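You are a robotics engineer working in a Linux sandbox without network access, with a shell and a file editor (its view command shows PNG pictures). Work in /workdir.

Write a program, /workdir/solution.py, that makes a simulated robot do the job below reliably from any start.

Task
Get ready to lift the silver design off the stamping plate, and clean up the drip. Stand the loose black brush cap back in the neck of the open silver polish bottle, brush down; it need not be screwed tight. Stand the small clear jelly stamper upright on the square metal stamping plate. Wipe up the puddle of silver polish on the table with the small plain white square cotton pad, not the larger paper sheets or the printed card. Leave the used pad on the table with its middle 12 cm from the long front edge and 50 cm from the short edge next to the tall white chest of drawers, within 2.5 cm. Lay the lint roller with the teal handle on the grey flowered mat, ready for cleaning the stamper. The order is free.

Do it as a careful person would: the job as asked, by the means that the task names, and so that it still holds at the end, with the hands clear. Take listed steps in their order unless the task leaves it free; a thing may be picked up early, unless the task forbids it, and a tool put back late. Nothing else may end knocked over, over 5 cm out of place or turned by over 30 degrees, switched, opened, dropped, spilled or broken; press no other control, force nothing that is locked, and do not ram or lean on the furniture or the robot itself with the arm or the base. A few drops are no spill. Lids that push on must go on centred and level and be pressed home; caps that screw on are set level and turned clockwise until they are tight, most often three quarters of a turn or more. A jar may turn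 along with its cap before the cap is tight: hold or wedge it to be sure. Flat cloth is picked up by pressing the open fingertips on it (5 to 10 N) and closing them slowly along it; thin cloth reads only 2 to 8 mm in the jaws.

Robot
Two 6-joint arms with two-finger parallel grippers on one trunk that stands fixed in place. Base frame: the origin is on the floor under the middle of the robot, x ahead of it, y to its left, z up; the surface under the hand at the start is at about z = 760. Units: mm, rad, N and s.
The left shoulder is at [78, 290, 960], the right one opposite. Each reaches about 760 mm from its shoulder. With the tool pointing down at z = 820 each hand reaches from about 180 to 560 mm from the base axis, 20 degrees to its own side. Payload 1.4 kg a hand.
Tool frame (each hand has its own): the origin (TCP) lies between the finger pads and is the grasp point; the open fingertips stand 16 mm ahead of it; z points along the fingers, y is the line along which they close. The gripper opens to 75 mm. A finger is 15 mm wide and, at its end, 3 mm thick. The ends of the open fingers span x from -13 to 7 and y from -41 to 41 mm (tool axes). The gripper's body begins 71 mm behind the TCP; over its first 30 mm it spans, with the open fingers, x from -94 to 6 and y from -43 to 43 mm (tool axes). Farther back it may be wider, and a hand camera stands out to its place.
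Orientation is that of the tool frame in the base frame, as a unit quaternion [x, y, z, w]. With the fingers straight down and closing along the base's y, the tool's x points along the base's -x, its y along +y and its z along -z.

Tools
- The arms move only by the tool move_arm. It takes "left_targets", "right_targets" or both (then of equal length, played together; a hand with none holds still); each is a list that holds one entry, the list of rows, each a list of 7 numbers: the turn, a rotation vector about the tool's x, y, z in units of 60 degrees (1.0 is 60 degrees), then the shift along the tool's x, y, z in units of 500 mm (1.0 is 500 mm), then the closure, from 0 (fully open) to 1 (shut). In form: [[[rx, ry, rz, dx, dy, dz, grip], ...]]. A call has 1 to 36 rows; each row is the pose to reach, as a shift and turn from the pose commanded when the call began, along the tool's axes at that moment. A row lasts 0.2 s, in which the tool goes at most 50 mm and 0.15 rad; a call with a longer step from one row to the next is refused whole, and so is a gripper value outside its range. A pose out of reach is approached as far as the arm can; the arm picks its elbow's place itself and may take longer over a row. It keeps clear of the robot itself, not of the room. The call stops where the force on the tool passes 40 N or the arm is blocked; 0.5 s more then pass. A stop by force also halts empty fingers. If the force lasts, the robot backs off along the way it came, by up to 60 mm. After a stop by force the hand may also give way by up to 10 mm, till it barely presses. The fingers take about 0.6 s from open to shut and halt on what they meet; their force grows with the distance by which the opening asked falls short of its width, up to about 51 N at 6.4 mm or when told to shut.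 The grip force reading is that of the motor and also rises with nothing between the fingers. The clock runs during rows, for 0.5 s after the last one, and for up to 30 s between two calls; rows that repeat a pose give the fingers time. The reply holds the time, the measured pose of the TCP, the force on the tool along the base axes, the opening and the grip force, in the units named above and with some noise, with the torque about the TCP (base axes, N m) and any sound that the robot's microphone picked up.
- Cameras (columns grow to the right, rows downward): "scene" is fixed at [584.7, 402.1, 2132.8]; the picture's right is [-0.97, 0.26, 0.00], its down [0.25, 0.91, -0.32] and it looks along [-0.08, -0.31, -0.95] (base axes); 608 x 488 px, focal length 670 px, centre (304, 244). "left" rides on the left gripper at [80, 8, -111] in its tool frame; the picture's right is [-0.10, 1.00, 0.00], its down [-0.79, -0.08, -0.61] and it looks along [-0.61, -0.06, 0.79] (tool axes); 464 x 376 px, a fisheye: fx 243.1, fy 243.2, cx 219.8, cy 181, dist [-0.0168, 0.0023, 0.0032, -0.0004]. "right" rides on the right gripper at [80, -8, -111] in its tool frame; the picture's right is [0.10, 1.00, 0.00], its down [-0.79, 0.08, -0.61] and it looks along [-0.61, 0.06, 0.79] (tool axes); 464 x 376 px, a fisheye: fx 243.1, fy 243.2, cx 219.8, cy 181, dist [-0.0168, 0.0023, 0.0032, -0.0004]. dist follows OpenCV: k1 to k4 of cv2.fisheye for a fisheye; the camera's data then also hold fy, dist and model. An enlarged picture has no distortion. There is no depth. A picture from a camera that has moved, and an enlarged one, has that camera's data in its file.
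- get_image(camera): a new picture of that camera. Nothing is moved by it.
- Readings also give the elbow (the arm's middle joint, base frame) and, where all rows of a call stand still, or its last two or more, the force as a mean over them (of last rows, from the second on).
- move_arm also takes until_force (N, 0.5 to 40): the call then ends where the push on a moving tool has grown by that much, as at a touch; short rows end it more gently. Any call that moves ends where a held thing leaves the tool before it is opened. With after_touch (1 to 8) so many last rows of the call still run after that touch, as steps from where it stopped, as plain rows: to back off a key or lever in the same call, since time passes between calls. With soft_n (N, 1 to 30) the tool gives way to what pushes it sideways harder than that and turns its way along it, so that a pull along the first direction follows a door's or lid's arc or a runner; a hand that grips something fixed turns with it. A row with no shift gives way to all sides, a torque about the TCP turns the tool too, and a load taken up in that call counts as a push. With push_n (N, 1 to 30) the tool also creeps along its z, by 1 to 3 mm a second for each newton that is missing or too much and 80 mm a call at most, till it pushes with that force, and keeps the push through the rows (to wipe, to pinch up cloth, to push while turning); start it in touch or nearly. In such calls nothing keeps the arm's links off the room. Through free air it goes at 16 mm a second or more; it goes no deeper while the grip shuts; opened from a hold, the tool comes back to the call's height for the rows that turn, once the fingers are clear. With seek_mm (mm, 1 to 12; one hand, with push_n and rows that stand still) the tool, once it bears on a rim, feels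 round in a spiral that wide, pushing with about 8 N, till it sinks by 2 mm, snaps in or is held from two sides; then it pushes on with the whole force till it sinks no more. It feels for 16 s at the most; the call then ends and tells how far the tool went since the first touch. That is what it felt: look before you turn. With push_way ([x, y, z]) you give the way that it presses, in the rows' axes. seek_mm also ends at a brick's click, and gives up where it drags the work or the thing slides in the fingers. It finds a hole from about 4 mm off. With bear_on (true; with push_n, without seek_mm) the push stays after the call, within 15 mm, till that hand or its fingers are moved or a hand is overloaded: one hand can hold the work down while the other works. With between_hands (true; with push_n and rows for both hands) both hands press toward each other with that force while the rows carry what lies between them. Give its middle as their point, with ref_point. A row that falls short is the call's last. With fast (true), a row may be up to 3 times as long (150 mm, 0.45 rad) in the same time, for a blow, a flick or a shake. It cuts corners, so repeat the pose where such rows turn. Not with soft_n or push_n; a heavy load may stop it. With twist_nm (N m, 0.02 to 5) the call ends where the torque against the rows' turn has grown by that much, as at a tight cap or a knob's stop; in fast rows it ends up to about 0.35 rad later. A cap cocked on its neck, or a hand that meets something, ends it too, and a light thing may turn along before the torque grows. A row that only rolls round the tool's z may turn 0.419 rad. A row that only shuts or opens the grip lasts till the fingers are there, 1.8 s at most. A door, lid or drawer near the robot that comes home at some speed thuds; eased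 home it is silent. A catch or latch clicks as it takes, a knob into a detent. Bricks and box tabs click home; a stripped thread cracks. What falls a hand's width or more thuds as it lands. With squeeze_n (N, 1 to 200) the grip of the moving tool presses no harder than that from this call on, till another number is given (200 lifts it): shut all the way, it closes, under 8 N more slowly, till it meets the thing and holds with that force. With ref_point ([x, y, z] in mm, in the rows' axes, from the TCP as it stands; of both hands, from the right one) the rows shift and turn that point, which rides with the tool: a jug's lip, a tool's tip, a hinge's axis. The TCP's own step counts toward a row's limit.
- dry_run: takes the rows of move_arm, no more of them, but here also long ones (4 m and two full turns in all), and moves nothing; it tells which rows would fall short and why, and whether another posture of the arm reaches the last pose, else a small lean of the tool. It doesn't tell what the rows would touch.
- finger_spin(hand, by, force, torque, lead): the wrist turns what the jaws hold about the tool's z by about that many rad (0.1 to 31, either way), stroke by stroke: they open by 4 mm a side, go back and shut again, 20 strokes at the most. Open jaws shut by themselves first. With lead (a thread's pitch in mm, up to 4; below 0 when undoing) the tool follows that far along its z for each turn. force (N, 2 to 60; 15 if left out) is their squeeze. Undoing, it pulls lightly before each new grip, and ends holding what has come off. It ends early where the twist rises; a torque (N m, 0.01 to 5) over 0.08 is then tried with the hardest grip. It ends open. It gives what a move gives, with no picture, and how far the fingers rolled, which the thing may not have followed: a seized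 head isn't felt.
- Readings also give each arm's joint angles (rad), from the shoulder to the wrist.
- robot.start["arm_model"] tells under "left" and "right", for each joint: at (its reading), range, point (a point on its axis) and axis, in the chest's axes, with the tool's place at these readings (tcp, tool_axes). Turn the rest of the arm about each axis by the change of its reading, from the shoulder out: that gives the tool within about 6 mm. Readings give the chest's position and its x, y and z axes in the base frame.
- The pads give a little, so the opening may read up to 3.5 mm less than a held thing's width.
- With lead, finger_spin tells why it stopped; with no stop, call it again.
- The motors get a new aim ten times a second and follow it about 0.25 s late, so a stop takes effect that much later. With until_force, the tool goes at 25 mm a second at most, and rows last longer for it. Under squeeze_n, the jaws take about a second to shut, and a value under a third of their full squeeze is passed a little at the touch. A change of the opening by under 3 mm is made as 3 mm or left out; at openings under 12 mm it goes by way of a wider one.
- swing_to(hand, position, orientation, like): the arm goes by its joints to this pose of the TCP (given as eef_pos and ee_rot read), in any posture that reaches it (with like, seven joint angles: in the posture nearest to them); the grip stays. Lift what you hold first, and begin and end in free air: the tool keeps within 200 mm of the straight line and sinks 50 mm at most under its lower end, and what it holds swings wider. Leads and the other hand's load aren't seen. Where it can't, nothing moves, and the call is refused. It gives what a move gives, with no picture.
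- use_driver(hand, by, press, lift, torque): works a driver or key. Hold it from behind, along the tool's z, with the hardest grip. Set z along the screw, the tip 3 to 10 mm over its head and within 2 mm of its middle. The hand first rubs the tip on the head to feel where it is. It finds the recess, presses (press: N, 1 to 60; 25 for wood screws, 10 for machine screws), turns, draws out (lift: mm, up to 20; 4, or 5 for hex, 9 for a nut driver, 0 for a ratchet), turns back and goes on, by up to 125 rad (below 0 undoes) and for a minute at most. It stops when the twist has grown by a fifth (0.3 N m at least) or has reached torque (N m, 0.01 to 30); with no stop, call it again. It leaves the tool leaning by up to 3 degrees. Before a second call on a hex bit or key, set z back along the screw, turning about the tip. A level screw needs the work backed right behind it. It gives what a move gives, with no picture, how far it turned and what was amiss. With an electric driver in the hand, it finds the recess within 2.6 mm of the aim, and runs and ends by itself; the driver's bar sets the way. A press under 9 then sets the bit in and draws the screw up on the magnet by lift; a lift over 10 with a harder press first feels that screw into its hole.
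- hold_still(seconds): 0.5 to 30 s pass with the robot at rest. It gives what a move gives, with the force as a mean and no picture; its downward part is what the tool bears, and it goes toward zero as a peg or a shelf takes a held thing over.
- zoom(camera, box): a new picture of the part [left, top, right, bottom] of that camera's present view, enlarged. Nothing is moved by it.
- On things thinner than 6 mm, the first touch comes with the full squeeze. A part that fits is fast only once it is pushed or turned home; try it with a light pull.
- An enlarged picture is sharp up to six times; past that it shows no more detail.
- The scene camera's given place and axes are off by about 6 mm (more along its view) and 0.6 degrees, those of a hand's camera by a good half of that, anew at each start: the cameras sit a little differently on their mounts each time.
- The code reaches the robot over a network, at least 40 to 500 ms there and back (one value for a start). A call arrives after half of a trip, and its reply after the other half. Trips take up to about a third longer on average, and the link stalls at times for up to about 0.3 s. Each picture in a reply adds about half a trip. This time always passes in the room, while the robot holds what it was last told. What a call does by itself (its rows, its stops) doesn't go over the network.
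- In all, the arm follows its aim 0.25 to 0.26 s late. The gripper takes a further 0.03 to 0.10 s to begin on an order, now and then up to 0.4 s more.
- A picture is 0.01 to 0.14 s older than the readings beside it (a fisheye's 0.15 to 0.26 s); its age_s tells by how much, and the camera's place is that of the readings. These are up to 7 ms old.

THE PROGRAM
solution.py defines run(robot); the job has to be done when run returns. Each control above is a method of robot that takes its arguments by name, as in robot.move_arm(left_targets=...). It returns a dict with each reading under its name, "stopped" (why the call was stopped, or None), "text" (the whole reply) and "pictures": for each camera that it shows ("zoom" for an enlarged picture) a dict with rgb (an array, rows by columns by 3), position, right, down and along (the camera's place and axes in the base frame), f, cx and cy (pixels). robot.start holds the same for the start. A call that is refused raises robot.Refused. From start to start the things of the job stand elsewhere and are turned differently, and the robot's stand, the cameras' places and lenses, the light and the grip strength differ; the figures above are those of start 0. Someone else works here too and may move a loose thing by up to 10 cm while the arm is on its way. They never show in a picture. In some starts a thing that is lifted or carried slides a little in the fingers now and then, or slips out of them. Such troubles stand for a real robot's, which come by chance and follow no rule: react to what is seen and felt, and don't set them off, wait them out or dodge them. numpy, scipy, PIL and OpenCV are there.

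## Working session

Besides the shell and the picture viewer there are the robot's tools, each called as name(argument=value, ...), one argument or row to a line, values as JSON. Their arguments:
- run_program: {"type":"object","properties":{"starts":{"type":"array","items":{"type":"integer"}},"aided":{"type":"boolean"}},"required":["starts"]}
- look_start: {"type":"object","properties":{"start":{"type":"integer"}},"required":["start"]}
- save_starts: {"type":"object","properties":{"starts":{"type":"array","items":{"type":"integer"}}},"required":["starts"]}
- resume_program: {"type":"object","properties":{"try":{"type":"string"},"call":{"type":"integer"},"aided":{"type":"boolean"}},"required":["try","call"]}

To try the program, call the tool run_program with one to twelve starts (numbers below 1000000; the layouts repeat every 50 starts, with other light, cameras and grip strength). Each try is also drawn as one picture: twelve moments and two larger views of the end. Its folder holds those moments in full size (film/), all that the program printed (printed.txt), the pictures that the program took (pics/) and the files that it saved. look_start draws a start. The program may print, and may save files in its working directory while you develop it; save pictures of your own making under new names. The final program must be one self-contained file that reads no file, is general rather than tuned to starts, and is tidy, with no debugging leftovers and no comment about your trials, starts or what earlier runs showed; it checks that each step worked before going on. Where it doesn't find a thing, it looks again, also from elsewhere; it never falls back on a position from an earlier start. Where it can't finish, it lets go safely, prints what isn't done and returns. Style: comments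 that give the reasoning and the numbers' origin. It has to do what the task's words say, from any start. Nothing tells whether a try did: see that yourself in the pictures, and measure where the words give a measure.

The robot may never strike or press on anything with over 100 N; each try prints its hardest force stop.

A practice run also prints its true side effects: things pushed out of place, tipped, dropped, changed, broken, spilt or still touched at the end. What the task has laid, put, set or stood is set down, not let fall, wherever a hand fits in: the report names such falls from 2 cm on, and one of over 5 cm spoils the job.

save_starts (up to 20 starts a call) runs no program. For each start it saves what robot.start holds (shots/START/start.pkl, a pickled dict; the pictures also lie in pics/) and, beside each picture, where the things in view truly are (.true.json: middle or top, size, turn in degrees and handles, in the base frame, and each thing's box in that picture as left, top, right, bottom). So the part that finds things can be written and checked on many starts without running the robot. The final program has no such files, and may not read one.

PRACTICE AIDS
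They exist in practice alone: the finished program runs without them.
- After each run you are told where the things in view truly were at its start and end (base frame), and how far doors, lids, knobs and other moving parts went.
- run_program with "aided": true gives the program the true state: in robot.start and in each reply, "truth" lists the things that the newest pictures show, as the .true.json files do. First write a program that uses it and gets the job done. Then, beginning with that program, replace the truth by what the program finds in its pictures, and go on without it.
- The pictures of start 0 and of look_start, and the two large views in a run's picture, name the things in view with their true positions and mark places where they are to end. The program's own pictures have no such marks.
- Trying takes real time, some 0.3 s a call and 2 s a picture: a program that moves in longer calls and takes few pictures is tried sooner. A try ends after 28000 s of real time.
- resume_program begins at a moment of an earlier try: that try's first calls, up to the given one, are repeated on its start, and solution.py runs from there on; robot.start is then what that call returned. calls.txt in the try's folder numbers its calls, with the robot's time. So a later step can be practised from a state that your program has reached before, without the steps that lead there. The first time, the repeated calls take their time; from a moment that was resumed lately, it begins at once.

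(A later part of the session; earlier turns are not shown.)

```bash
cd /workdir; cat runs/0[56]*/printed.txt | grep "Could not" | sed 's/.*this time: //' | cut -c1-70 | sort | uniq -c | sort -rn | head -14; grep -l "neither arm can take the stamper\|neither arm can take the open\|neither arm can take the brush" runs/0[56]*/printed.txt | cut -d/ -f2 | tr '\n' ' '; cat dev.py | head -40; grep -n "SURVEY\|ERRAND" runs/065_start39/log.txt | cut -c1-150 | head -12
```

```text
     56 neither arm can take the stamper to its place
     39 neither arm can take the brush cap to its place
     31 the table's corner is not to be seen
     22 neither arm can take the lint roller to its place
     10 the cotton pad is not where it was
      8 the brush cap is not to be seen on the bottle
      7 the stamper is not where it was
      7 the open bottle is nowhere to be seen
      5 the stamper is nowhere to be seen
      4 the left arm was stopped: out of reach
      2 the plate is not where it was
      2 the left hand does not get to where it is sent
      1 the right hand does not get to where it is sent
      1 the right arm was stopped: stopped in row 7 (right hand): the held thi
051_start14 058_start138 058_start139 058_start38 058_start39 058_start88 058_start89 061_start39 062_start189 062_start39 065_start39 068_start438 """development helpers: build, record and replay"""
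import glob,pickle,os,json,numpy as np
from PIL import Image
def source(): return ''.join(open(f).read() for f in sorted(glob.glob('/workdir/src/*.py')))
def load():
    import types,sys
    open('/tmp/built_%d.py'%os.getpid(),'w').write(source())
    m=types.ModuleType('main');exec(compile(source(),'/tmp/built_%d.py'%os.getpid(),'exec'),m.__dict__);return m
def strip(r):
    r=dict(r);r['pictures']={k:{a:b for a,b in v.items() if a!='rgb'} for k,v in r.get('pictures',{}).items()};return r
class Rec:
    def __init__(s,robot):
        if 'scene' not in robot.start.get('pictures',{}) or 'left' not in robot.start['pictures']:
            st=dict(robot.hold_still(seconds=.5));st['pictures']={c:robot.get_image(camera=c)['pictures'][c] for c in ('scene','left','right')};robot.start=st
        s.r=robot;s.start=robot.start;s.Refused=robot.Refused;s.f=open('calls.pkl','wb');pickle.dump(('start',{},strip(robot.start)),s.f);s.n=0;s.last=robot.start
    def __getattr__(s,name):
        def call(**kw):
            r=getattr(s.r,name)(**kw);s.n+=1;s.last=r;pickle.dump((name,kw,strip(r)),s.f);s.f.flush();return r
        return call
def calls(run):
    out=[];f=open(f'/workdir/runs/{run}/calls.pkl','rb')
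    while True:
        try: out.append(pickle.load(f))
        except EOFError: return out
_idx={}
def index(run,C):
    if run not in _idx:
        fs=sorted((f for f in os.listdir(f'/workdir/runs/{run}/pics') if f.endswith('.png') and f[0].isdigit()),key=lambda f:int(f.split('_')[0]))
        nums=sorted({int(f.split('_')[0]) for f in fs})
        ns=[n for n,c in enumerate(C) if c[2]['pictures']]
        _idx[run]=dict(zip(ns,nums))
    return _idx[run]
def reply(run,n,C=None):
    C=C or calls(run);r=dict(C[n][2]);i=index(run,C)
    r['pictures']={k:dict(v,rgb=np.array(Image.open(f'/workdir/runs/{run}/pics/{i[n]:03d}_{k}.png').convert('RGB'))) for k,v in r['pictures'].items()};return r
def rgb(run,n,C=None): return list(reply(run,n,C)['pictures'].values())[0]['rgb']
class End(BaseException): pass
class Replay:
    class Refused(Exception): pass
    def __init__(s,run): s.run=run;s.C=calls(run);s.n=0;s.start=s.last=reply(run,0,s.C)
1:[53] SURVEY open bottle [-88.  50.] | plate [-8.7 11.7 36.6] | brush cap [-20.3 -20.4  25.1] | stamper [-23.6 104.7] | lint roller [-347.4  209.8  -
2:[53] ERRAND the open bottle left cost 4.2 lean at place 50 grip [  0.   0. 782.] goal [ -86.5 -158.  -761. ] 0
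17:[115] SURVEY open bottle [ -86.8 -157.5] | plate [-8.4 12.  37. ] | brush cap [-20.3 -20.3  25.1] | stamper [ 49.8 110. ] | lint roller [-347.4  20
18:[115] ERRAND the brush cap right cost 0.6 lean at place 50 grip [-13.   -1.  781.4] goal [ 673.7 -278.    57.2] 171
60:[218] SURVEY capped bottle [ -87.2 -157.6] | plate [-8.8 10.8 36.8] | stamper [ 49.8 109.9] | lint roller [-347.3  209.7  -27.2] | cotton pad [-247
62:[231] SURVEY capped bottle [ -87.2 -157.6] | plate [-8.8 10.9 36.8] | stamper [ 49.9 109.9] | lint roller [-347.3  209.6  -27.2] | cotton pad [-248
64:[244] SURVEY capped bottle [ -87.1 -157.6] | plate [-8.8 10.9 36.8] | stamper [ 49.9 110. ] | lint roller [-347.3  209.5  -27.3] | cotton pad [-248
65:[244] ERRAND the lint roller left cost 4.7 lean at place 50 grip [-70.    0.  779.4] goal [ -46.5   94.  -760. ] 45
88:[318] SURVEY capped bottle [ -87.2 -157.7] | plate [-8.7 11.  36.8] | stamper [ 49.2 110.1] | lint roller [-49.6  95.   46.1] | cotton pad [-241.2 
147:[419] SURVEY capped bottle [ -87.2 -157.7] | plate [-8.7 11.  36.8] | stamper [ 49.2 109.9] | lint roller [-49.7  94.9  46. ] | cotton pad [-290.2
192:[499] SURVEY capped bottle [ -87.2 -157.7] | plate [-8.7 11.  36.8] | stamper [ 49.2 109.9] | lint roller [-49.6  94.9  46. ] | cotton pad [-290.2
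194:[512] SURVEY capped bottle [ -87.2 -157.7] | plate [-8.7 11.  36.8] | stamper [ 49.2 110.1] | lint roller [-49.6  94.9  46. ] | cotton pad [-290.3
```

```bash
cd /workdir && cat devrun.py | cut -c1-220 | head -70
```

```text
"""development wrapper: the sources plus logging"""
import sys,time,traceback; sys.path.insert(0,'/workdir')
import dev,numpy as np
M=dev.load();np.set_printoptions(precision=1,suppress=True,linewidth=200)
LOG=open('log.txt','w');ST={}
def log(*a): print(f"[{ST['r'].n if 'r' in ST else 0}]",*a,file=LOG,flush=True)
def wrap(owner,name,after=None,before=None):
    f=getattr(owner,name)
    def g(*a,**k):
        if before: before(*a,**k)
        r=f(*a,**k)
        if after: after(r,*a,**k)
        return r
    setattr(owner,name,g)
def fit_after(r,shape,view,x,reach,edges=None):
    if edges is None and view.C[2]<1500:
        log('   fit',shape.name,'moved',r[0][:2]-x[:2],np.degrees(r[0][2:]-x[2:]),f'score {r[1]:.2f} reach {reach} camz {view.C[2]:.0f}');dev.keep('fit',view,name=shape.name,x0=x,x=r[0],score=r[1],n=ST['r'].n,reach=reach
wrap(M.Shape,'fit',fit_after)
def seek_before(S,shape,plan): pass
def survey_after(r,S,mat,*a):
    c=mat.centre;log('SURVEY',' | '.join(f"{k.name[4:]} {np.r_[v[:2]-c[:2],np.degrees(v[2:])]}" for k,v in S.places.items()),'stands',len(S.stands),'puddles',[len(p) for p in S.puddles(S.wide)],'scores',ST.pop('sc',''))
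    for v in mat.views: dev.keep('mat',v,centre=c,yaw=mat.yaw,n=ST['r'].n)
    dev.keep('wideplan',S.wide.view,n=ST['r'].n)
wrap(M.Survey,'__init__',survey_after)
def find_after(r,shape,plan,*a):
    if r: ST['sc']=ST.get('sc','')+f" {shape.name.split()[-1] if shape is not M.CAPPED else 'capped'} "+'/'.join(f'{s:.2f}' for x,s in [r[0]]+[q for q in r if np.linalg.norm(q[0][:2]-r[0][0][:2])>20][:1])
wrap(M.Shape,'find',find_after);wrap(M.Roller,'find',find_after)
def errand_after(r,e,arms,survey,*a):
    R=M.compose(e.goal,e.grip)[1];log('ERRAND',e.SHAPE.name,e.arm.side,f'cost {e.cost:.1f} lean at place {np.degrees(np.arccos(-R[2,2])):.0f}','grip',e.grip[0],'goal',e.goal[0]-survey.mat.centre,f'{np.degrees(np.arctan2(
wrap(M.Errand,'__init__',errand_after)
wrap(M.PadSlide,'__init__',lambda r,e,*a:log('PADSLIDE',e.arm.side,f'cost {e.cost:.1f}',np.array(e.stops)))
def settle_before(a,*x): ST['n0']=ST['r'].n
wrap(M.Arm,'settle',lambda r,a,p,*x:log(f'  settle x{(ST["r"].n-ST["n0"])//3} z {p[2]:.0f}',a.pose()[0]-p),settle_before)
wrap(M.Arm,'approach',lambda r,a,p,R:log(f'  approach z {p[2]:.0f}',a.pose()[0]-p,f'{np.degrees(np.linalg.norm(M.rotvec(a.pose()[1]@R.T))):.1f}deg'))
wrap(M.Arm,'locate',lambda r,a:r is None and log('   no locate at',a.pose()[0]))
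wrap(M.Arm,'find_fingers',lambda r,a:r or log('no fingers'))
wrap(M.Arm,'jaws',lambda r,a,o,**k:log('  jaws',o,r))
wrap(M.Errand,'travel',lambda r,e,b:log('  travelled, height',round(e.arm.pose()[0][2]-M.compose(e.base,e.grip)[0][2]),'w',e.arm.width()))
def truth_of(e):
    T=[t for t in ST['r'].last.get('truth') or [] if 'centre' in t];c=e.arm.mat.centre;o=''
    for t in T:
        if t['name']=='flowered work mat': ST['off']=np.r_[c[:2]-t['centre'][:2],0]
    return {t['name']:t for t in sorted(T,key=lambda t:t['centre'][1])}
def grip_before(e,*o): ST['g']=e.grip
def grip_after(view,e,*o):
    p,R=ST['g'];q,Q=e.grip;a=M.rotvec(R.T@Q)[1];log('   grip slip',Q.T@(p-q),f'{np.degrees(a):.1f} q {ST.get("q",0):.2f} w {e.arm.width()}')
    dev.keep('grip',view,name=e.SHAPE.name,taken=ST['g'],grip=e.grip,mount=e.arm.mount,n=ST['r'].n,x=e.x,bottle=getattr(e,'bottle',None),truth=truth_of(e),pose=e.arm.pose())
wrap(M.Errand,'look_at_grip',grip_after,grip_before)
wrap(M,'search',lambda r,*a:ST.update(q=r[1]))
def cap_truth(e):
    T=truth_of(e)
    if 'polish brush cap' in T and 'silver stamping polish' in T:
        L=[t for t in ST['r'].last['truth'] if t['name']=='polish brush cap' and 'centre' in t];b=T['silver stamping polish'];c=min(L,key=lambda t:np.linalg.norm(np.subtract(t['centre'],b['centre'])))
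        return f"true {M.turn(2,e.arm.facing)@(np.array(c['centre'])-[*b['centre'][:2],0])} tilt {c['tilt']} bottle {b['centre']}"
    return ''
def steer_after(r,e,s,h,*b):
    d=e.where(32)-e.where(31);log(f'  steer s {s:.0f} h {h:.0f} miss',r,f'tilt {np.degrees(np.arccos(-d[2])):.1f} | mid',e.where(30.5)+[0,0,808.5],cap_truth(e))
wrap(M.CapErrand,'steer',steer_after)
wrap(M.CapErrand,'hover',lambda r,e,s,*b:log(f' HOVER {s:.0f} after {(ST["r"].n-ST["n0"])//3} at',e.where(s),cap_truth(e)),settle_before)
wrap(M.CapErrand,'look_at_lean',lambda r,e:log(f' LEAN {e.lean} q {ST["q"]:.2f}',cap_truth(e)))
wrap(M.CapPinch,'__init__',lambda r,e,*a:log('CAPPINCH',e.arm.side,f'cost {e.cost:.1f}',e.lean))
wrap(M.PadSlide,'press',lambda r,e:log('  pressed',e.arm.pose()[0]-e.over(0)[0]))
wrap(M.PadSlide,'slide',lambda r,e,stop,w:log('  slid, pad off',e.x[:2]-stop,'hand off pad',e.arm.pose()[0]-e.over(0)[0],'F',e.arm.reply[e.arm.side+'_contact_force']))
wrap(M.PadSlide,'clings',lambda r,e,p:log('  clings',r,'lift',e.arm.camera().C-p.C))
def edge_after(r,view,start,out,*a):
    log('  edge',start,out,r);view.C[2]<1500 and dev.keep('edge',view)
wrap(M,'table_edge',edge_after)
def goal_after(r,j):
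    d=j.mat.local(M.at_height(r,761))-[-298,-250];log('PAD GOAL error',d);ST['goal']=d
wrap(M.Job,'find_pad_goal',lambda r,j:'goal' in ST or goal_after(r,j))
```

```bash
cd /workdir && cp -r src src_068 && python - <<'E'
from ed import *
sub('h_job.py','''# ---------------------------------------------------------------- wiping
''','''# ---------------------------------------------------------------- sliding flat things
''')
sub('h_job.py','''

# ---------------------------------------------------------------- the job
''','''

class MatSlide:
    """Slides the mat, with all that is on it, under fingertips that press on a bare spot.

    They work in line with its middle, lest it turn. Till it is mapped anew, the hand goes by its readings.
    """

    OPENING, PUSH, LEAN = 36.0, 4, 0.45  # leaning, the hand reaches a decimetre farther

    def __init__(self, arms, survey, way):
        mat, self.way = survey.mat, way
        spots = grid(mat.centre, MAT_HALF, 10.0, mat.yaw).reshape(-1, 3)
        spots = spots[survey.bare_mat(None)(spots) > self.OPENING / 2 + 10]
        aside = np.cross(spots - mat.centre, unit(way))[:, 2]
        plans = []
        for arm in arms:
            out = spots - arm.shoulder
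            R = leaning(np.arctan2(out[:, 1], out[:, 0]), self.LEAN)
            p = spots - R @ (FINGER[3] * [1, 0, 1])
            cost = (aside / 40) ** 2 + stretch(arm, p, R) + stretch(arm, p + way, R)
            cost += crowding(arm, p, R, self.OPENING, survey.obstacles(), 30)
            plans += zip(cost, p, R, itertools.repeat(arm))
        cost, self.p, self.R, self.arm = min(plans, key=lambda plan: plan[0])
        if not np.isfinite(cost):
            raise Trouble("neither hand finds room to slide the mat")

    def run(self):
        arm, push = self.arm, dict(push_n=self.PUSH, push_way=(-UP @ self.R).tolist())
        way_down = [arm.solve(raised(arm, self.p, height, 30), self.R)[0] for height in (130, 70)]
        arm.swing([arm.aside(300, 400, 0.5), *way_down], opening=self.OPENING)
        arm.locate()
        for height in (30, 4):
            arm.approach(self.p + height * UP, self.R)
        arm.play([arm.aim] * 8, **push)
        goal = arm.pose()[0] + self.way
        for _ in range(3):  # the joints' friction takes up a part of each go
            here = arm.pose()[0]
            if np.linalg.norm((goal - here)[:2]) > 4:
                arm.glide(at_height(goal, here[2]), **push)

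    def release(self):
        self.arm.glide(self.arm.pose()[0] + 30 * UP, 4)


# ---------------------------------------------------------------- the job
''')
sub('h_job.py',"self.lean = self.bottle_home = None","self.lean = self.bottle_home = self.mat_home = None")
sub('h_job.py','''    def stand_stamper(self):
''','''    def slide_mat(self, place):
        way = place - self.mat.centre
        self.perform(MatSlide(self.arms, self.survey, way))
        self.left.update({shape: x[:2] + way[:2] for shape, x in self.left.items() if shape is not PAD})

    def mat_is_back(self):
        return self.mat_home is None or np.linalg.norm(self.mat.centre - self.mat_home) < 12

    def put_mat_back(self):
        self.slide_mat(self.mat_home)

    def plan_stamper(self):
        """Where it stands just beyond reach, the mat is drawn nearer; the things round the mat leave 30 mm for that."""
        with contextlib.suppress(Trouble):
            return StamperErrand(self.arms, self.survey)
        if min(arm.range(self.survey[STAMPER]) for arm in self.arms) > 690:
            if self.mat_home is None:
                self.mat_home = self.mat.centre
            nearer = self.mat_home - 30 * heading(self.arms[0].facing)
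            if np.linalg.norm(self.mat.centre - nearer) > 8:
                self.slide_mat(nearer)
                self.look()
                self.need(STAMPER, PLATE)
        return StamperErrand(self.arms, self.survey)

    def stand_stamper(self):
''')
sub('h_job.py','''            self.left[STAMPER] = self.left[PLATE] = self.survey[PLATE]
            self.perform(StamperErrand(self.arms, self.survey))
''','''            action = self.plan_stamper()
            self.left[STAMPER] = self.left[PLATE] = self.survey[PLATE]
            self.perform(action)
''')
sub('h_job.py','''                 "put the bottle back where it stood": (self.bottle_is_back, self.put_bottle_back),
''','''                 "put back the mat": (self.mat_is_back, self.put_mat_back),
                 "put back the bottle": (self.bottle_is_back, self.put_bottle_back),
''')
sub('h_job.py','''        cap, stamper, bottle, roller, *_ = tries = dict.fromkeys(steps, 0)
        # The bottle is fetched for the sake of cap and stamper, and the roller must not take its place meanwhile.
        waits = {bottle: {cap, stamper}, roller: {bottle}}
''','''        tries = dict.fromkeys(steps, 0)
''')
sub('h_job.py','''            to_try = [name for name in to_try if waits.get(name, set()).isdisjoint(to_try)]
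            if not to_try:
                return undone
''','''            if not to_try:
                return undone
            # What was fetched goes back after the steps that needed it, and before another thing takes its place.
            to_try = list(itertools.takewhile(lambda name: not name.startswith("put back"), to_try)) or to_try[:1]
''')
E
cat >> devrun.py <<'E'
if hasattr(M,'MatSlide'):
    wrap(M.MatSlide,'__init__',lambda r,e,arms,S,way:log('MATSLIDE',e.arm.side,'spot',S.mat.local(e.p),'way',way,'centre',S.mat.centre,np.degrees(S.mat.yaw)))
    wrap(M.MatSlide,'run',lambda r,e:log('  mat slid, hand',e.arm.pose()[0]-e.p,'F',e.arm.reply[e.arm.side+'_contact_force']))
    wrap(M.Mat,'refresh',lambda r,m,*a,**k:log('  mat at',m.centre,f'{np.degrees(m.yaw):.1f}'))
E
python lint.py | tail -1; cp stub.py solution.py; cat stub.py; python -c "
import dev;M=dev.load();print(M.FINGER[3])"
```

```text
2250 lines []
import sys; sys.path.insert(0,'/workdir')
from devrun import run
[ 6.5  0.  15.5]
```

run_program(
  starts=[438,39],
)

```text
start 438: the program ran to its end; ended at 975 s after 746 calls; force stops 0; side effects: blue polish tipped; white polish tipped; blue polish was pushed out of place; white polish was pushed out of place; picture: runs/069_start438/film.png
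truly, at the start (base frame, mm): polish brush cap middle [655.0, -110.0, 770.0], turned -13.0 degrees; silver stamping polish middle [636.0, -2.0, 785.0], turned 70.0 degrees; jelly stamper middle [706.0, 13.0, 784.0], turned -173.0 degrees; penguin stamping plate middle [672.0, -90.0, 762.0], turned 82.0 degrees; cotton pad middle [389.0, -35.0, 761.0], its own corners [[383.0, 3.0, 761.0], [350.0, -41.0, 761.0], [394.0, -74.0, 761.0], [427.0, -30.0, 761.0]], 100% lying open; table front strip top [463.0, 103.0, 760.0], turned -135.0 degrees; lint roller middle [691.0, 373.0, 783.0], turned 146.0 degrees; flowered work mat middle [670.0, -105.0, 761.0], turned -135.0 degrees; polish brush cap middle [424.0, -219.0, 798.0], turned -160.0 degrees; polish brush cap middle [389.0, -269.0, 798.0], turned -146.0 degrees; blue stamping polish middle [424.0, -219.0, 783.0], turned -160.0 degrees; polish brush cap middle [347.0, -318.0, 798.0], turned -104.0 degrees; white stamping polish middle [389.0, -269.0, 783.0], turned -146.0 degrees; polish brush cap middle [470.0, -272.0, 798.0], turned -132.0 degrees; polish brush cap middle [435.0, -322.0, 798.0], turned -118.0 degrees; gel polish bottle middle [347.0, -318.0, 783.0], turned -104.0 degrees
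truly, at the end (base frame, mm): polish brush cap middle [635.0, -2.0, 804.0], turned -60.0 degrees; jelly stamper middle [673.0, -90.0, 785.0], turned 179.0 degrees; penguin stamping plate middle [672.0, -90.0, 762.0], turned 81.0 degrees; cotton pad middle [278.0, -68.0, 761.0], its own corners [[284.0, -31.0, 761.0], [240.0, -63.0, 761.0], [276.0, -104.0, 761.0], [315.0, -75.0, 761.0]], 100% lying open; table front strip top [463.0, 103.0, 760.0], turned -135.0 degrees; lint roller middle [564.0, -124.0, 784.0], turned 67.0 degrees; flowered work mat middle [670.0, -104.0, 761.0], turned -135.0 degrees; mixer power key middle [344.0, -520.0, 782.0], slid to -0.0 (shut 0.0, open 2.0); mixer cup middle [375.0, -559.0, 818.0], slid to -0.0 (shut 0.0, open 3.0); remover bottle middle [311.0, -679.0, 826.0], turned -147.0 degrees; vortex mixer middle [370.0, -554.0, 785.0], turned -135.0 degrees; polish brush cap middle [347.0, -318.0, 798.0], turned -104.0 degrees; polish brush cap middle [334.0, -285.0, 773.0], turned -62.0 degrees; gel polish bottle middle [347.0, -318.0, 783.0], turned -104.0 degrees; white stamping polish middle [347.0, -279.0, 773.0], turned -62.0 degrees; polish brush cap middle [435.0, -322.0, 798.0], turned -118.0 degrees
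truly, parts that move: mixer cup slides from 0 (shut) to 3 (open) mm: -0 at the start, -0 to -0 on the way, -0 at the end; mixer power key slides from 0 (shut) to 2 (open) mm: -0 at the start, -0 to -0 on the way, -0 at the end; dispenser lid turns from 0 (shut) to 125 (open) degrees: 0 at the start, 0 to 0 on the way, 0 at the end; jelly stamper head slides from 0 (shut) to 4 (open) mm: -0 at the start, -0 to -0 on the way, -0 at the end; sticky roll turns from 0 (shut) to 360 (open) degrees: -0 at the start, -4 to 7.7 on the way, 7.7 at the end
All steps are done.
calls 746 time None real 1018s goal err [-1.  0.]

start 39: the program ran to its end; ended at 1206 s after 647 calls; force stops 0; side effects: none; picture: runs/069_start39/film.png
truly, at the start (base frame, mm): polish brush cap middle [655.0, -110.0, 770.0], turned -13.0 degrees; silver stamping polish middle [643.0, -7.0, 785.0], turned 62.0 degrees; jelly stamper middle [728.0, -13.0, 784.0], turned -117.0 degrees; penguin stamping plate middle [672.0, -90.0, 762.0], turned 82.0 degrees; cotton pad middle [389.0, -35.0, 761.0], its own corners [[383.0, 3.0, 761.0], [350.0, -41.0, 761.0], [394.0, -74.0, 761.0], [427.0, -30.0, 761.0]], 100% lying open; table front strip top [463.0, 103.0, 760.0], turned -135.0 degrees; lint roller middle [573.0, 288.0, 783.0], turned -72.0 degrees; flowered work mat middle [670.0, -105.0, 761.0], turned -135.0 degrees; polish brush cap middle [424.0, -219.0, 798.0], turned -160.0 degrees; polish brush cap middle [389.0, -269.0, 798.0], turned -146.0 degrees; polish brush cap middle [347.0, -318.0, 798.0], turned -104.0 degrees; blue stamping polish middle [424.0, -219.0, 783.0], turned -160.0 degrees; white stamping polish middle [389.0, -269.0, 783.0], turned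 -146.0 degrees; gel polish bottle middle [347.0, -318.0, 783.0], turned -104.0 degrees; polish brush cap middle [470.0, -272.0, 798.0], turned -132.0 degrees; polish brush cap middle [435.0, -322.0, 798.0], turned -118.0 degrees
truly, at the end (base frame, mm): polish brush cap middle [644.0, -7.0, 804.0], turned -75.0 degrees; silver stamping polish middle [644.0, -7.0, 785.0], turned 66.0 degrees; jelly stamper middle [670.0, -91.0, 785.0], turned -147.0 degrees; penguin stamping plate middle [671.0, -89.0, 762.0], turned 82.0 degrees; cotton pad middle [280.0, -73.0, 761.0], its own corners [[284.0, -36.0, 761.0], [242.0, -70.0, 761.0], [277.0, -110.0, 761.0], [318.0, -77.0, 761.0]], 100% lying open; table front strip top [463.0, 103.0, 760.0], turned -135.0 degrees; lint roller middle [546.0, -121.0, 784.0], turned -105.0 degrees; flowered work mat middle [669.0, -104.0, 761.0], turned -135.0 degrees; remover bottle cap middle [311.0, -679.0, 888.0], turned -147.0 degrees; mixer cup middle [375.0, -559.0, 818.0], slid to -0.0 (shut 0.0, open 3.0); remover bottle middle [311.0, -679.0, 826.0], turned -147.0 degrees; vortex mixer middle [370.0, -554.0, 785.0], turned -135.0 degrees; polish brush cap middle [347.0, -318.0, 798.0], turned -104.0 degrees; gel polish bottle middle [347.0, -318.0, 783.0], turned -104.0 degrees; polish brush cap middle [389.0, -269.0, 798.0], turned -146.0 degrees; polish brush cap middle [435.0, -322.0, 798.0], turned -118.0 degrees
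truly, parts that move: mixer cup slides from 0 (shut) to 3 (open) mm: -0 at the start, -0 to -0 on the way, -0 at the end; mixer power key slides from 0 (shut) to 2 (open) mm: -0 at the start, -0 to -0 on the way, -0 at the end; jelly stamper head slides from 0 (shut) to 4 (open) mm: -0 at the start, -0 to -0 on the way, -0 at the end; sticky roll turns from 0 (shut) to 360 (open) degrees: -0 at the start, -0 to 51.9 on the way, 48.3 at the end
Could not stand the brush cap in the bottle this time: the left hand does not get to where it is sent
All steps are done.
calls 647 time None real 1160s goal err [0.3 0.4]
```

```bash
cd /workdir && for r in 069_start438 069_start39; do grep "MATSLIDE\|mat slid\|mat at\|ERRAND\|SURVEY" runs/$r/log.txt | cut -c1-135 | head -26; echo; done; cat > t122.py <<'E'
import dev,sys,numpy as np,cv2
from PIL import Image
M=dev.load();V=[v for v in dev.views(sys.argv[1],M) if v.tag=='wideplan'][:6];ims=[]
for v in V:
    im=np.ascontiguousarray(v.rgb[240:560,60:460]);cv2.putText(im,str(v.extra['n']),(2,12),0,.45,(255,0,0));ims.append(im)
Image.fromarray(np.vstack([np.hstack(ims[:3]),np.hstack(ims[3:])])).save('v/b.png')
E
python t122.py 069_start438
```

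```text
[17]   mat at [538.7 396.2 761. ] 0.2
[53]   mat at [538.7 396.2 761. ] 0.2
[62] SURVEY open bottle [-96.8  47.7] | plate [-8.9 12.4 36.6] | brush cap [-19.8 -20.7  25.4] | stamper [-58.  107.9] | lint roller [-
[62] ERRAND the open bottle left cost 3.4 lean at place 45 grip [  0.   0. 782.] goal [ -86.  -154.3 -761. ] 0
[112]   mat at [538.7 396.2 761. ] 0.2
[121] SURVEY open bottle [ -85.7 -154.1] | plate [-8.9 12.4 36.6] | brush cap [-19.8 -20.6  25.4] | stamper [-58.  107.9] | lint roller
[121] ERRAND the brush cap right cost 0.6 lean at place 50 grip [-13.   -1.  781.4] goal [ 674.8 -274.5   57.2] 171
[222]   mat at [538.7 396.2 761. ] 0.2
[231] SURVEY capped bottle [ -95.2 -156.5] | plate [-8.1 11.3 36.8] | stamper [-58.  107.9] | lint roller [-323.   351.5 -168.6] | cott
[266]   mat at [538.7 396.2 761. ] 0.2
[275] SURVEY capped bottle [ -86.5 -152.1] | plate [-8.1 11.3 36.8] | stamper [-58.  107.9] | lint roller [-323.   351.5 -168.6] | cott
[275] ERRAND the stamper left cost 4.6 lean at place 62 grip [ -5.7  -2.4 805.7] goal [  -8.1   11.3 -760. ] -8
[331]   mat at [538.7 396.2 761. ] 0.2
[340] SURVEY capped bottle [ -86.5 -152.1] | plate [-9.  12.4 36.6] | stamper [-6.4 12.7] | lint roller [-323.   351.5 -168.5] | cotton
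[340] ERRAND the capped bottle left cost 3.8 lean at place 45 grip [  0.   0. 782.] goal [ -98.7   45.7 -761. ] 0
[396]   mat at [538.6 396.2 761. ] 0.2
[405] SURVEY capped bottle [-97.2  46.9] | plate [-8.1 11.3 36.8] | stamper [-8.  12.3] | lint roller [-322.7  351.5 -168.6] | cotton p
[405] ERRAND the lint roller left cost 5.8 lean at place 45 grip [-42.    2.4 787.2] goal [ -70.2  -90.2 -760. ] 112
[460]   mat at [538.3 396.1 761. ] 0.2
[469] SURVEY capped bottle [-97.   47.1] | plate [-8.6 12.6 36.8] | stamper [-6.2 12.7] | lint roller [-59.3 -89.1 112.2] | cotton pad 
[558]   mat at [538.3 396.  761. ] 0.1
[567] SURVEY capped bottle [-97.   47.1] | plate [-8.6 12.6 36.8] | stamper [-6.2 12.8] | lint roller [-59.3 -89.  112.2] | cotton pad 
[644]   mat at [538.3 396.  761. ] 0.1
[653] SURVEY capped bottle [-97.   47.1] | plate [-8.6 12.6 36.8] | stamper [-6.2 12.8] | lint roller [-59.3 -89.1 112.2] | cotton pad 
[737]   mat at [538.3 396.  761. ] 0.1
[746] SURVEY capped bottle [-97.   47.1] | plate [-8.6 12.6 36.8] | stamper [-6.2 12.8] | lint roller [-59.3 -89.  112.2] | cotton pad 

[14]   mat at [551.6 393.9 761. ] 0.0
[47]   mat at [551.6 393.9 761. ] 0.0
[53] SURVEY open bottle [-88.  50.] | plate [-8.7 11.7 36.6] | brush cap [-20.3 -20.4  25.1] | stamper [-23.6 104.7] | lint roller [-34
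[53] ERRAND the open bottle left cost 4.2 lean at place 50 grip [  0.   0. 782.] goal [ -86.5 -158.  -761. ] 0
[131]   mat at [550.  393.6 761. ] 0.1
[137] SURVEY open bottle [-73.8  55.4] | plate [-8.8 11.6 36.6] | brush cap [-20.2 -20.4  25.4] | stamper [-24.  104.7] | lint roller [
[137] ERRAND the open bottle right cost 4.5 lean at place 50 grip [  0.   0. 782.] goal [ -94.1 -146.2 -761. ] 0
[181]   mat at [550.1 393.6 761. ] 0.2
[187] SURVEY open bottle [ -92.8 -143.3] | plate [-8.6 11.8 37.2] | brush cap [-20.4 -20.4  25.1] | stamper [-24.1 104.7] | lint roller
[187] ERRAND the brush cap right cost 0.7 lean at place 50 grip [-13.   -1.6 781.9] goal [ 676.2 -183.6   57.2] 177
[269]   mat at [550.1 393.6 761. ] 0.2
[275] SURVEY capped bottle [ -92.8 -143.2] | plate [-8.9 11.7 36.6] | stamper [-24.1 104.7] | lint roller [-346.1  210.1  -27.3] | cott
[275] ERRAND the stamper right cost 7.8 lean at place 63 grip [ -5.5 -13.2 811.5] goal [  -8.9   11.7 -760. ] -30
[322]   mat at [550.1 393.6 761. ] 0.2
[328] SURVEY capped bottle [ -92.8 -143.2] | plate [-8.8 11.2 36.6] | stamper [-8.3  9.2] | lint roller [-346.1  210.1  -27.4] | cotton
[357]   mat at [550.1 393.6 761. ] 0.2
[363] SURVEY capped bottle [ -91.8 -144.7] | plate [-8.8 11.2 36.6] | stamper [-7.4  9.3] | lint roller [-346.   210.1  -27.3] | cotton
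[363] ERRAND the capped bottle right cost 4.0 lean at place 50 grip [  0.   0. 782.] goal [ -86.6   49.8 -761. ] 0
[413]   mat at [550.1 393.6 761. ] 0.1
[419] SURVEY capped bottle [-85.9  50.1] | plate [-8.7 11.2 36.6] | stamper [-7.3  9.3] | lint roller [-346.1  210.1  -27.3] | cotton p
[419] ERRAND the lint roller left cost 5.1 lean at place 32 grip [-28.   -1.3 786.7] goal [ -78.2  -98.2 -760. ] -60
[480]   mat at [550.  393.3 761. ] 0.1
[486] SURVEY capped bottle [-86.   50.4] | plate [-8.8 11.4 36.6] | stamper [-8.2  9.8] | lint roller [-74.4 -98.7 -60.2] | cotton pad 
[557]   mat at [550.  393.3 761. ] 0.1
[563] SURVEY capped bottle [-86.   50.4] | plate [-8.8 11.4 36.6] | stamper [-8.4  9.4] | lint roller [-74.4 -98.8 -60.2] | cotton pad 
[641]   mat at [550.  393.3 761. ] 0.1
```

View /workdir/v/b.png

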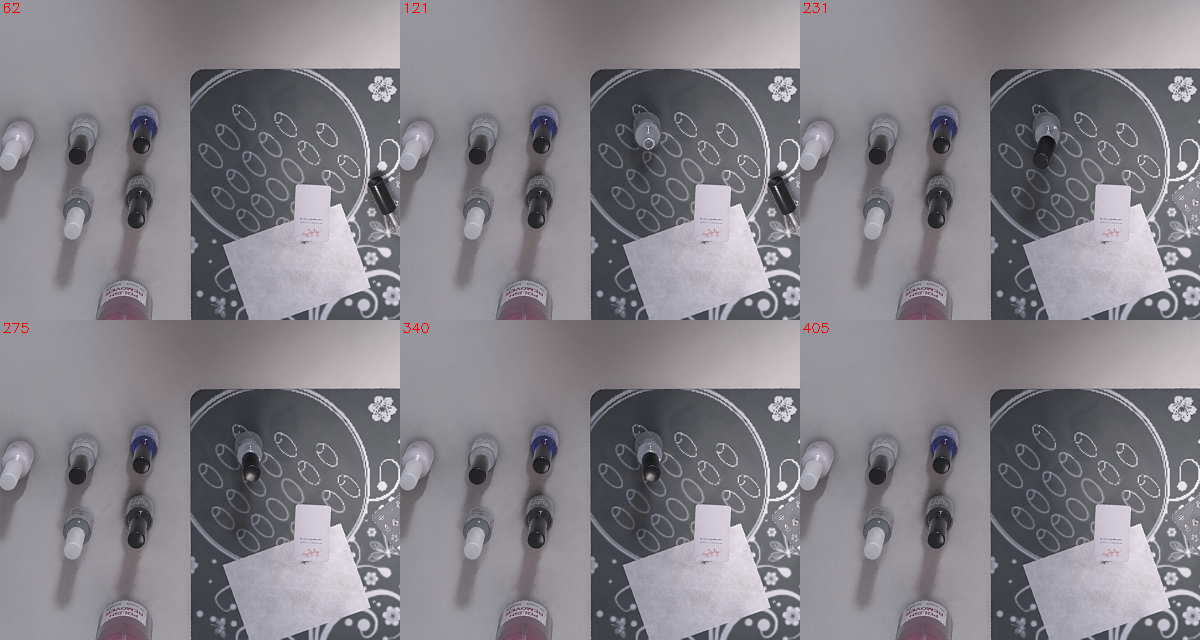

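```bash
cd /workdir && sed -i 's/\[:6\]/[-6:]/' t122.py && python t122.py 069_start438; awk -F'[][]' '$2>=405 && $2<=470' runs/069_start438/log.txt | cut -c1-140; python t74.py 069_start438 405 460 | cut -c1-150
```

```text
[405] SURVEY capped bottle [-97.2  46.9] | plate [-8.1 11.3 36.8] | stamper [-8.  12.3] | lint roller [-322.7  351.5 -168.6] | cotton pad [-
[405] ERRAND the lint roller left cost 5.8 lean at place 45 grip [-42.    2.4 787.2] goal [ -70.2  -90.2 -760. ] 112
[408]    no locate at [249.4 740.8 861.4]
[409]    fit the lint roller moved [-1.2  0.1] [-0.4] score 0.63 reach 3 camz 903
[409]    fit the lint roller moved [-1.3  0. ] [-0.3] score 0.63 reach 12 camz 903
[412]    no locate at [252.1 748.  825.3]
[412]   approach z 822 [-0.2 -0.8  3. ] 0.7deg
[413]    fit the lint roller moved [-1.   1.1] [0.4] score 0.50 reach 3 camz 867
[416]    no locate at [254.8 753.8 803.6]
[416]   approach z 803 [0.4 0.  0.4] 0.3deg
[419]    no locate at [255.9 755.4 796.4]
[419]   settle x1 z 794 [0.6 0.5 2.2]
[422]    no locate at [256.7 756.3 790. ]
[425]    no locate at [255.6 755.2 786.8]
[425]   settle x2 z 787 [ 0.3  0.3 -0.4]
[426]   jaws 0 16.8
[428]    no locate at [255.1 754.6 785.2]
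[432]    no locate at [452.5 266.7 878.6]
[432]   travelled, height 92 w 16.8
[433]    grip slip [ 1.1  0.3 -0.1] 0.4 q 0.69 w 16.8
[436]   approach z 799 [ 5.7  5.2 15.9] 1.1deg
[437]    grip slip [ 0.7 -0.2 -0.7] 0.6 q 0.75 w 16.8
[440]   settle x1 z 793 [1.2 2.1 1.6]
[447]   jaws 44.0 43.7
[460]   mat at [538.3 396.1 761. ] 0.2
[469] SURVEY capped bottle [-97.   47.1] | plate [-8.6 12.6 36.8] | stamper [-6.2 12.7] | lint roller [-59.3 -89.1 112.2] | cotton pad [-246
[470]   edge [338.3 296.1 760. ] [-1.  0.  0.] (array([118.9, 433.1, 760. ]), array([-1., -0.,  0.]))
406 25 cmd [-110.5 -490.8 -355.3] pos [712.  341.1 861.7] F [-1.0, 0.0, 0.7] [-0.01, 1.09, 0.84, 0.41, 1.59, -0.7] {} 
410 17 cmd [  7.8   3.5 -39.3] pos [719.2 343.9 824.8] F [-8.6, -0.1, 0.6] [-0.02, 1.18, 0.81, 0.36, 1.59, -0.7] {} 
414 10 cmd [  5.6   2.4 -22.1] pos [725.5 345.8 804.4] F [0.9, -0.9, -0.5] [-0.02, 1.24, 0.76, 0.34, 1.58, -0.71] {} 
417 4 cmd [ 1.1  0.4 -9.4] pos [727.  345.8 795.9] F [-15.1, 0.0, 3.0] [-0.02, 1.27, 0.75, 0.32, 1.58, -0.71] {} 
420 4 cmd [-0.8  0.  -9.2] pos [728.8 346.8 790.8] F [-3.1, -0.6, 1.6] [-0.02, 1.28, 0.76, 0.29, 1.58, -0.71] {} 
423 2 cmd [-2.  -0.  -2.7] pos [726.9 346.8 786.9] F [4.0, -1.1, 0.3] [-0.02, 1.28, 0.77, 0.29, 1.58, -0.71] {} 
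426 3 cmd [0. 0. 0.] pos [726.7 346.5 785.7] F [-6.8, -0.5, 2.3] [-0.02, 1.28, 0.77, 0.29, 1.58, -0.71] {'squeeze_n': 40} 
429 19 cmd [-19.7  -1.2 109.5] pos [701.1 345.5 872.8] F [8.5, 0.2, -1.2] [-0.02, 1.05, 0.85, 0.48, 1.58, -0.71] {} 
430 29 cmd [-181.3 -485.8   14.3] pos [ 516.1 -135.3  878.1] F [-3.9, 2.0, -2.6] [0.71, 1.02, 0.86, 0.62, 1.14, -1.2] {} 
434 34 cmd [ 24.1 -25.1 -77.7] pos [ 541.5 -160.1  815.2] F [-8.0, 6.6, 0.0] [0.72, 1.25, 0.7, 0.49, 1.15, -1.19] {} 
438 10 cmd [ -8.1  -0.2 -21.6] pos [ 535.7 -161.1  795.3] F [-6.3, 5.0, 1.0] [0.72, 1.28, 0.71, 0.48, 1.15, -1.19] {} 
441 4 cmd [-2.4 -0.5 -9.6] pos [ 535.6 -163.2  789.5] F [3.6, -3.1, -0.4] [0.73, 1.3, 0.67, 0.49, 1.15, -1.19] {} 
444 2 cmd [-2.2  1.3 -3.6] pos [ 537.9 -164.6  789.3] F [8.3, -7.6, 0.2] [0.73, 1.31, 0.67, 0.48, 1.16, -1.2] {} 
447 3 cmd [0. 0. 0.] pos [ 539.3 -165.4  790. ] F [-3.7, 4.6, 0.5] [0.73, 1.31, 0.67, 0.46, 1.16, -1.2] {} 
448 10 cmd [-9.1  9.  57. ] pos [ 527.4 -154.6  831.2] F [7.8, -5.7, -2.0] [0.73, 1.18, 0.75, 0.55, 1.16, -1.2] {} 
449 9 cmd [-2.3  9.1 97.6] pos [ 521.2 -145.4  925.6] F [2.1, -1.3, -0.4] [0.72, 0.99, 0.76, 0.67, 1.16, -1.2] {} 
450 33 cmd [-392.6  634.6   80.5] pos [ 131.6  491.4 1003.3] F [-0.6, -0.4, -0.7] [-1.22, -0.08, 1.81, 1.42, 1.56, -0.0] {} 
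```

View /workdir/v/b.png

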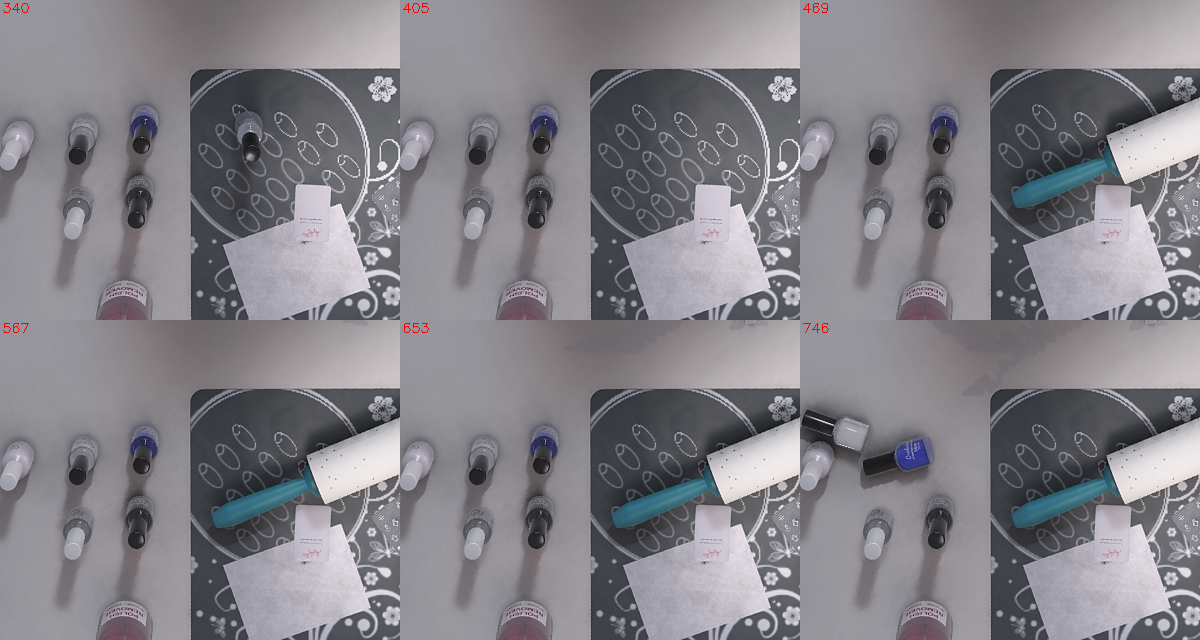

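```bash
cd /workdir && awk -F'[][]' '$2>=469 || $2==""' runs/069_start438/log.txt | grep -v "   fit\|edge\|approach\|jaws\|mat at" | tail -62 | sed 's/SURVEY.*cotton pad/SURVEY pad/' | cut -c1-130; cat > t123.py <<'E'
import dev,sys,numpy as np,cv2
from PIL import Image
M=dev.load();V=[v for v in dev.views(sys.argv[1],M) if v.tag=='wideplan'][-4:];ims=[]
for v in V:
    im=np.ascontiguousarray(v.rgb[80:400,100:620]);cv2.putText(im,str(v.extra['n']),(2,12),0,.45,(255,0,0));ims.append(im)
Image.fromarray(np.vstack([np.hstack(ims[:2]),np.hstack(ims[2:])])).save('v/b.png')
E
python t123.py 069_start438
```

```text
[469] SURVEY pad [-246.7 -150.6    8.2] stands 3 puddles [886] scores  bottle 0.28/0.27 capped 0.75/0.26 plate 0.44/0.21 cap 0.68/
[474] PAD GOAL error [-1.  0.]
[474] PADSLIDE left cost 6.2 [[224.  330.8  12. ]
[487]   pressed [0.2 0.9 4.5]
[495]   slid, pad off [10.7  3.8] hand off pad [-2.4 -0.2  6.3] F [1.7, -4.2, 6.1]
[498]    no locate at [198.  444.4 781.7]
[503]   slid, pad off [-4.5 -1.5] hand off pad [0.1 1.1 5.8] F [-4.4, 1.3, 2.2]
[519]   slid, pad off [3.2 0.1] hand off pad [-1.1 -1.2  4.3] F [6.8, -1.7, 3.5]
[524]   slid, pad off [-7.3 19.9] hand off pad [ 4.2 -5.4  7.9] F [3.7, 0.4, 6.3]
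[527]    no locate at [230.4 136.6 784.8]
[531]    no locate at [233.3 136.3 784.4]
[535]    no locate at [246.6 135.6 783.3]
[536]   slid, pad off [-0.8 -4.9] hand off pad [ 7.4 -4.8  5.8] F [-2.8, 6.2, 3.1]
[542]    no locate at [242.8 136.1 799.9]
[543]   clings False lift [-1.7  0.4 16.9]
[567] SURVEY pad [-295.4 -257.3   34. ] stands 3 puddles [266] scores  bottle 0.29/0.26 capped 0.75/0.26 plate 0.43/0.17 cap 0.65/
[567] PADSLIDE left cost 0.4 [[230.6 195.9  12. ]
[579]    no locate at [243.4 140.1 780.8]
[580]   pressed [-0.2  0.5  1.7]
[588]   slid, pad off [ 4.2 -0.3] hand off pad [-1.8  0.9  5.5] F [1.4, -4.0, 5.9]
[591]    no locate at [208.6 322.7 781.1]
[595]    no locate at [217.8 325.5 781. ]
[600]   slid, pad off [1.4 5.2] hand off pad [1.4 1.6 2.5] F [-4.8, 3.9, 4.2]
[604]   slid, pad off [2.9 3.5] hand off pad [1.5 0.3 3.7] F [-6.1, 4.2, 2.9]
[608]    no locate at [312.8 114.9 782.5]
[609]   slid, pad off [12.8 10.7] hand off pad [ 1.2 -3.9  5. ] F [-1.9, 6.7, 3.4]
[612]    no locate at [279.7 121.  784.1]
[616]    no locate at [237.9 137.5 783.9]
[620]    no locate at [230.2 143.9 784.2]
[621]   slid, pad off [-4.3 -3.3] hand off pad [-5.4  1.9  6.7] F [1.7, -5.2, 6.7]
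[629]   clings False lift [-7.9  3.3 11.2]
[653] SURVEY pad [-304.  -255.9   36.6] stands 3 puddles [1441, 563, 119] scores  bottle 0.28/0.26 capped 0.75/0.25 plate 0.43/0.2
[653] PADSLIDE right cost 3.3 [[277.8 155.6  12. ]
[657]    no locate at [233.8 141.6 837.9]
[661]    no locate at [232.6 139.5 802.8]
[665]    no locate at [231.9 139.2 781.6]
[666]   pressed [0.5 0.  3.5]
[669]    no locate at [266.2 150.6 780.4]
[673]    no locate at [279.6 154.9 779.8]
[674]   slid, pad off [-0.8 -1.2] hand off pad [2.6 0.5 2.3] F [-5.1, 0.4, 4.8]
[682]   slid, pad off [6.8 3.8] hand off pad [0.8 0.7 4.4] F [-4.5, -4.4, 4.4]
[694]   slid, pad off [-0.3  4.8] hand off pad [ 3.7 -1.   4.2] F [3.7, 5.9, 5.7]
[702]    no locate at [353.9  64.  782.8]
[703]   slid, pad off [7.7 0.1] hand off pad [ 0.2 -3.8  5.3] F [5.2, 1.7, 7.3]
[706]    no locate at [247.3  90.1 782.7]
[710]    no locate at [229.4 143.9 782.6]
[714]    no locate at [229.9 152.2 782.5]
[715]   slid, pad off [-5.4 -1.8] hand off pad [-4.6  8.7  5. ] F [-4.0, -2.8, 4.9]
[721]    no locate at [228.8 146.6 807.7]
[722]   clings False lift [-0.8 -1.8 24.9]
[746] SURVEY pad [-301.8 -252.4   81.4] stands 3 puddles [110] scores  bottle 0.28/0.26 capped 0.75/0.26 plate 0.44/0.17 cap 0.65/
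[746] All steps are done.
```

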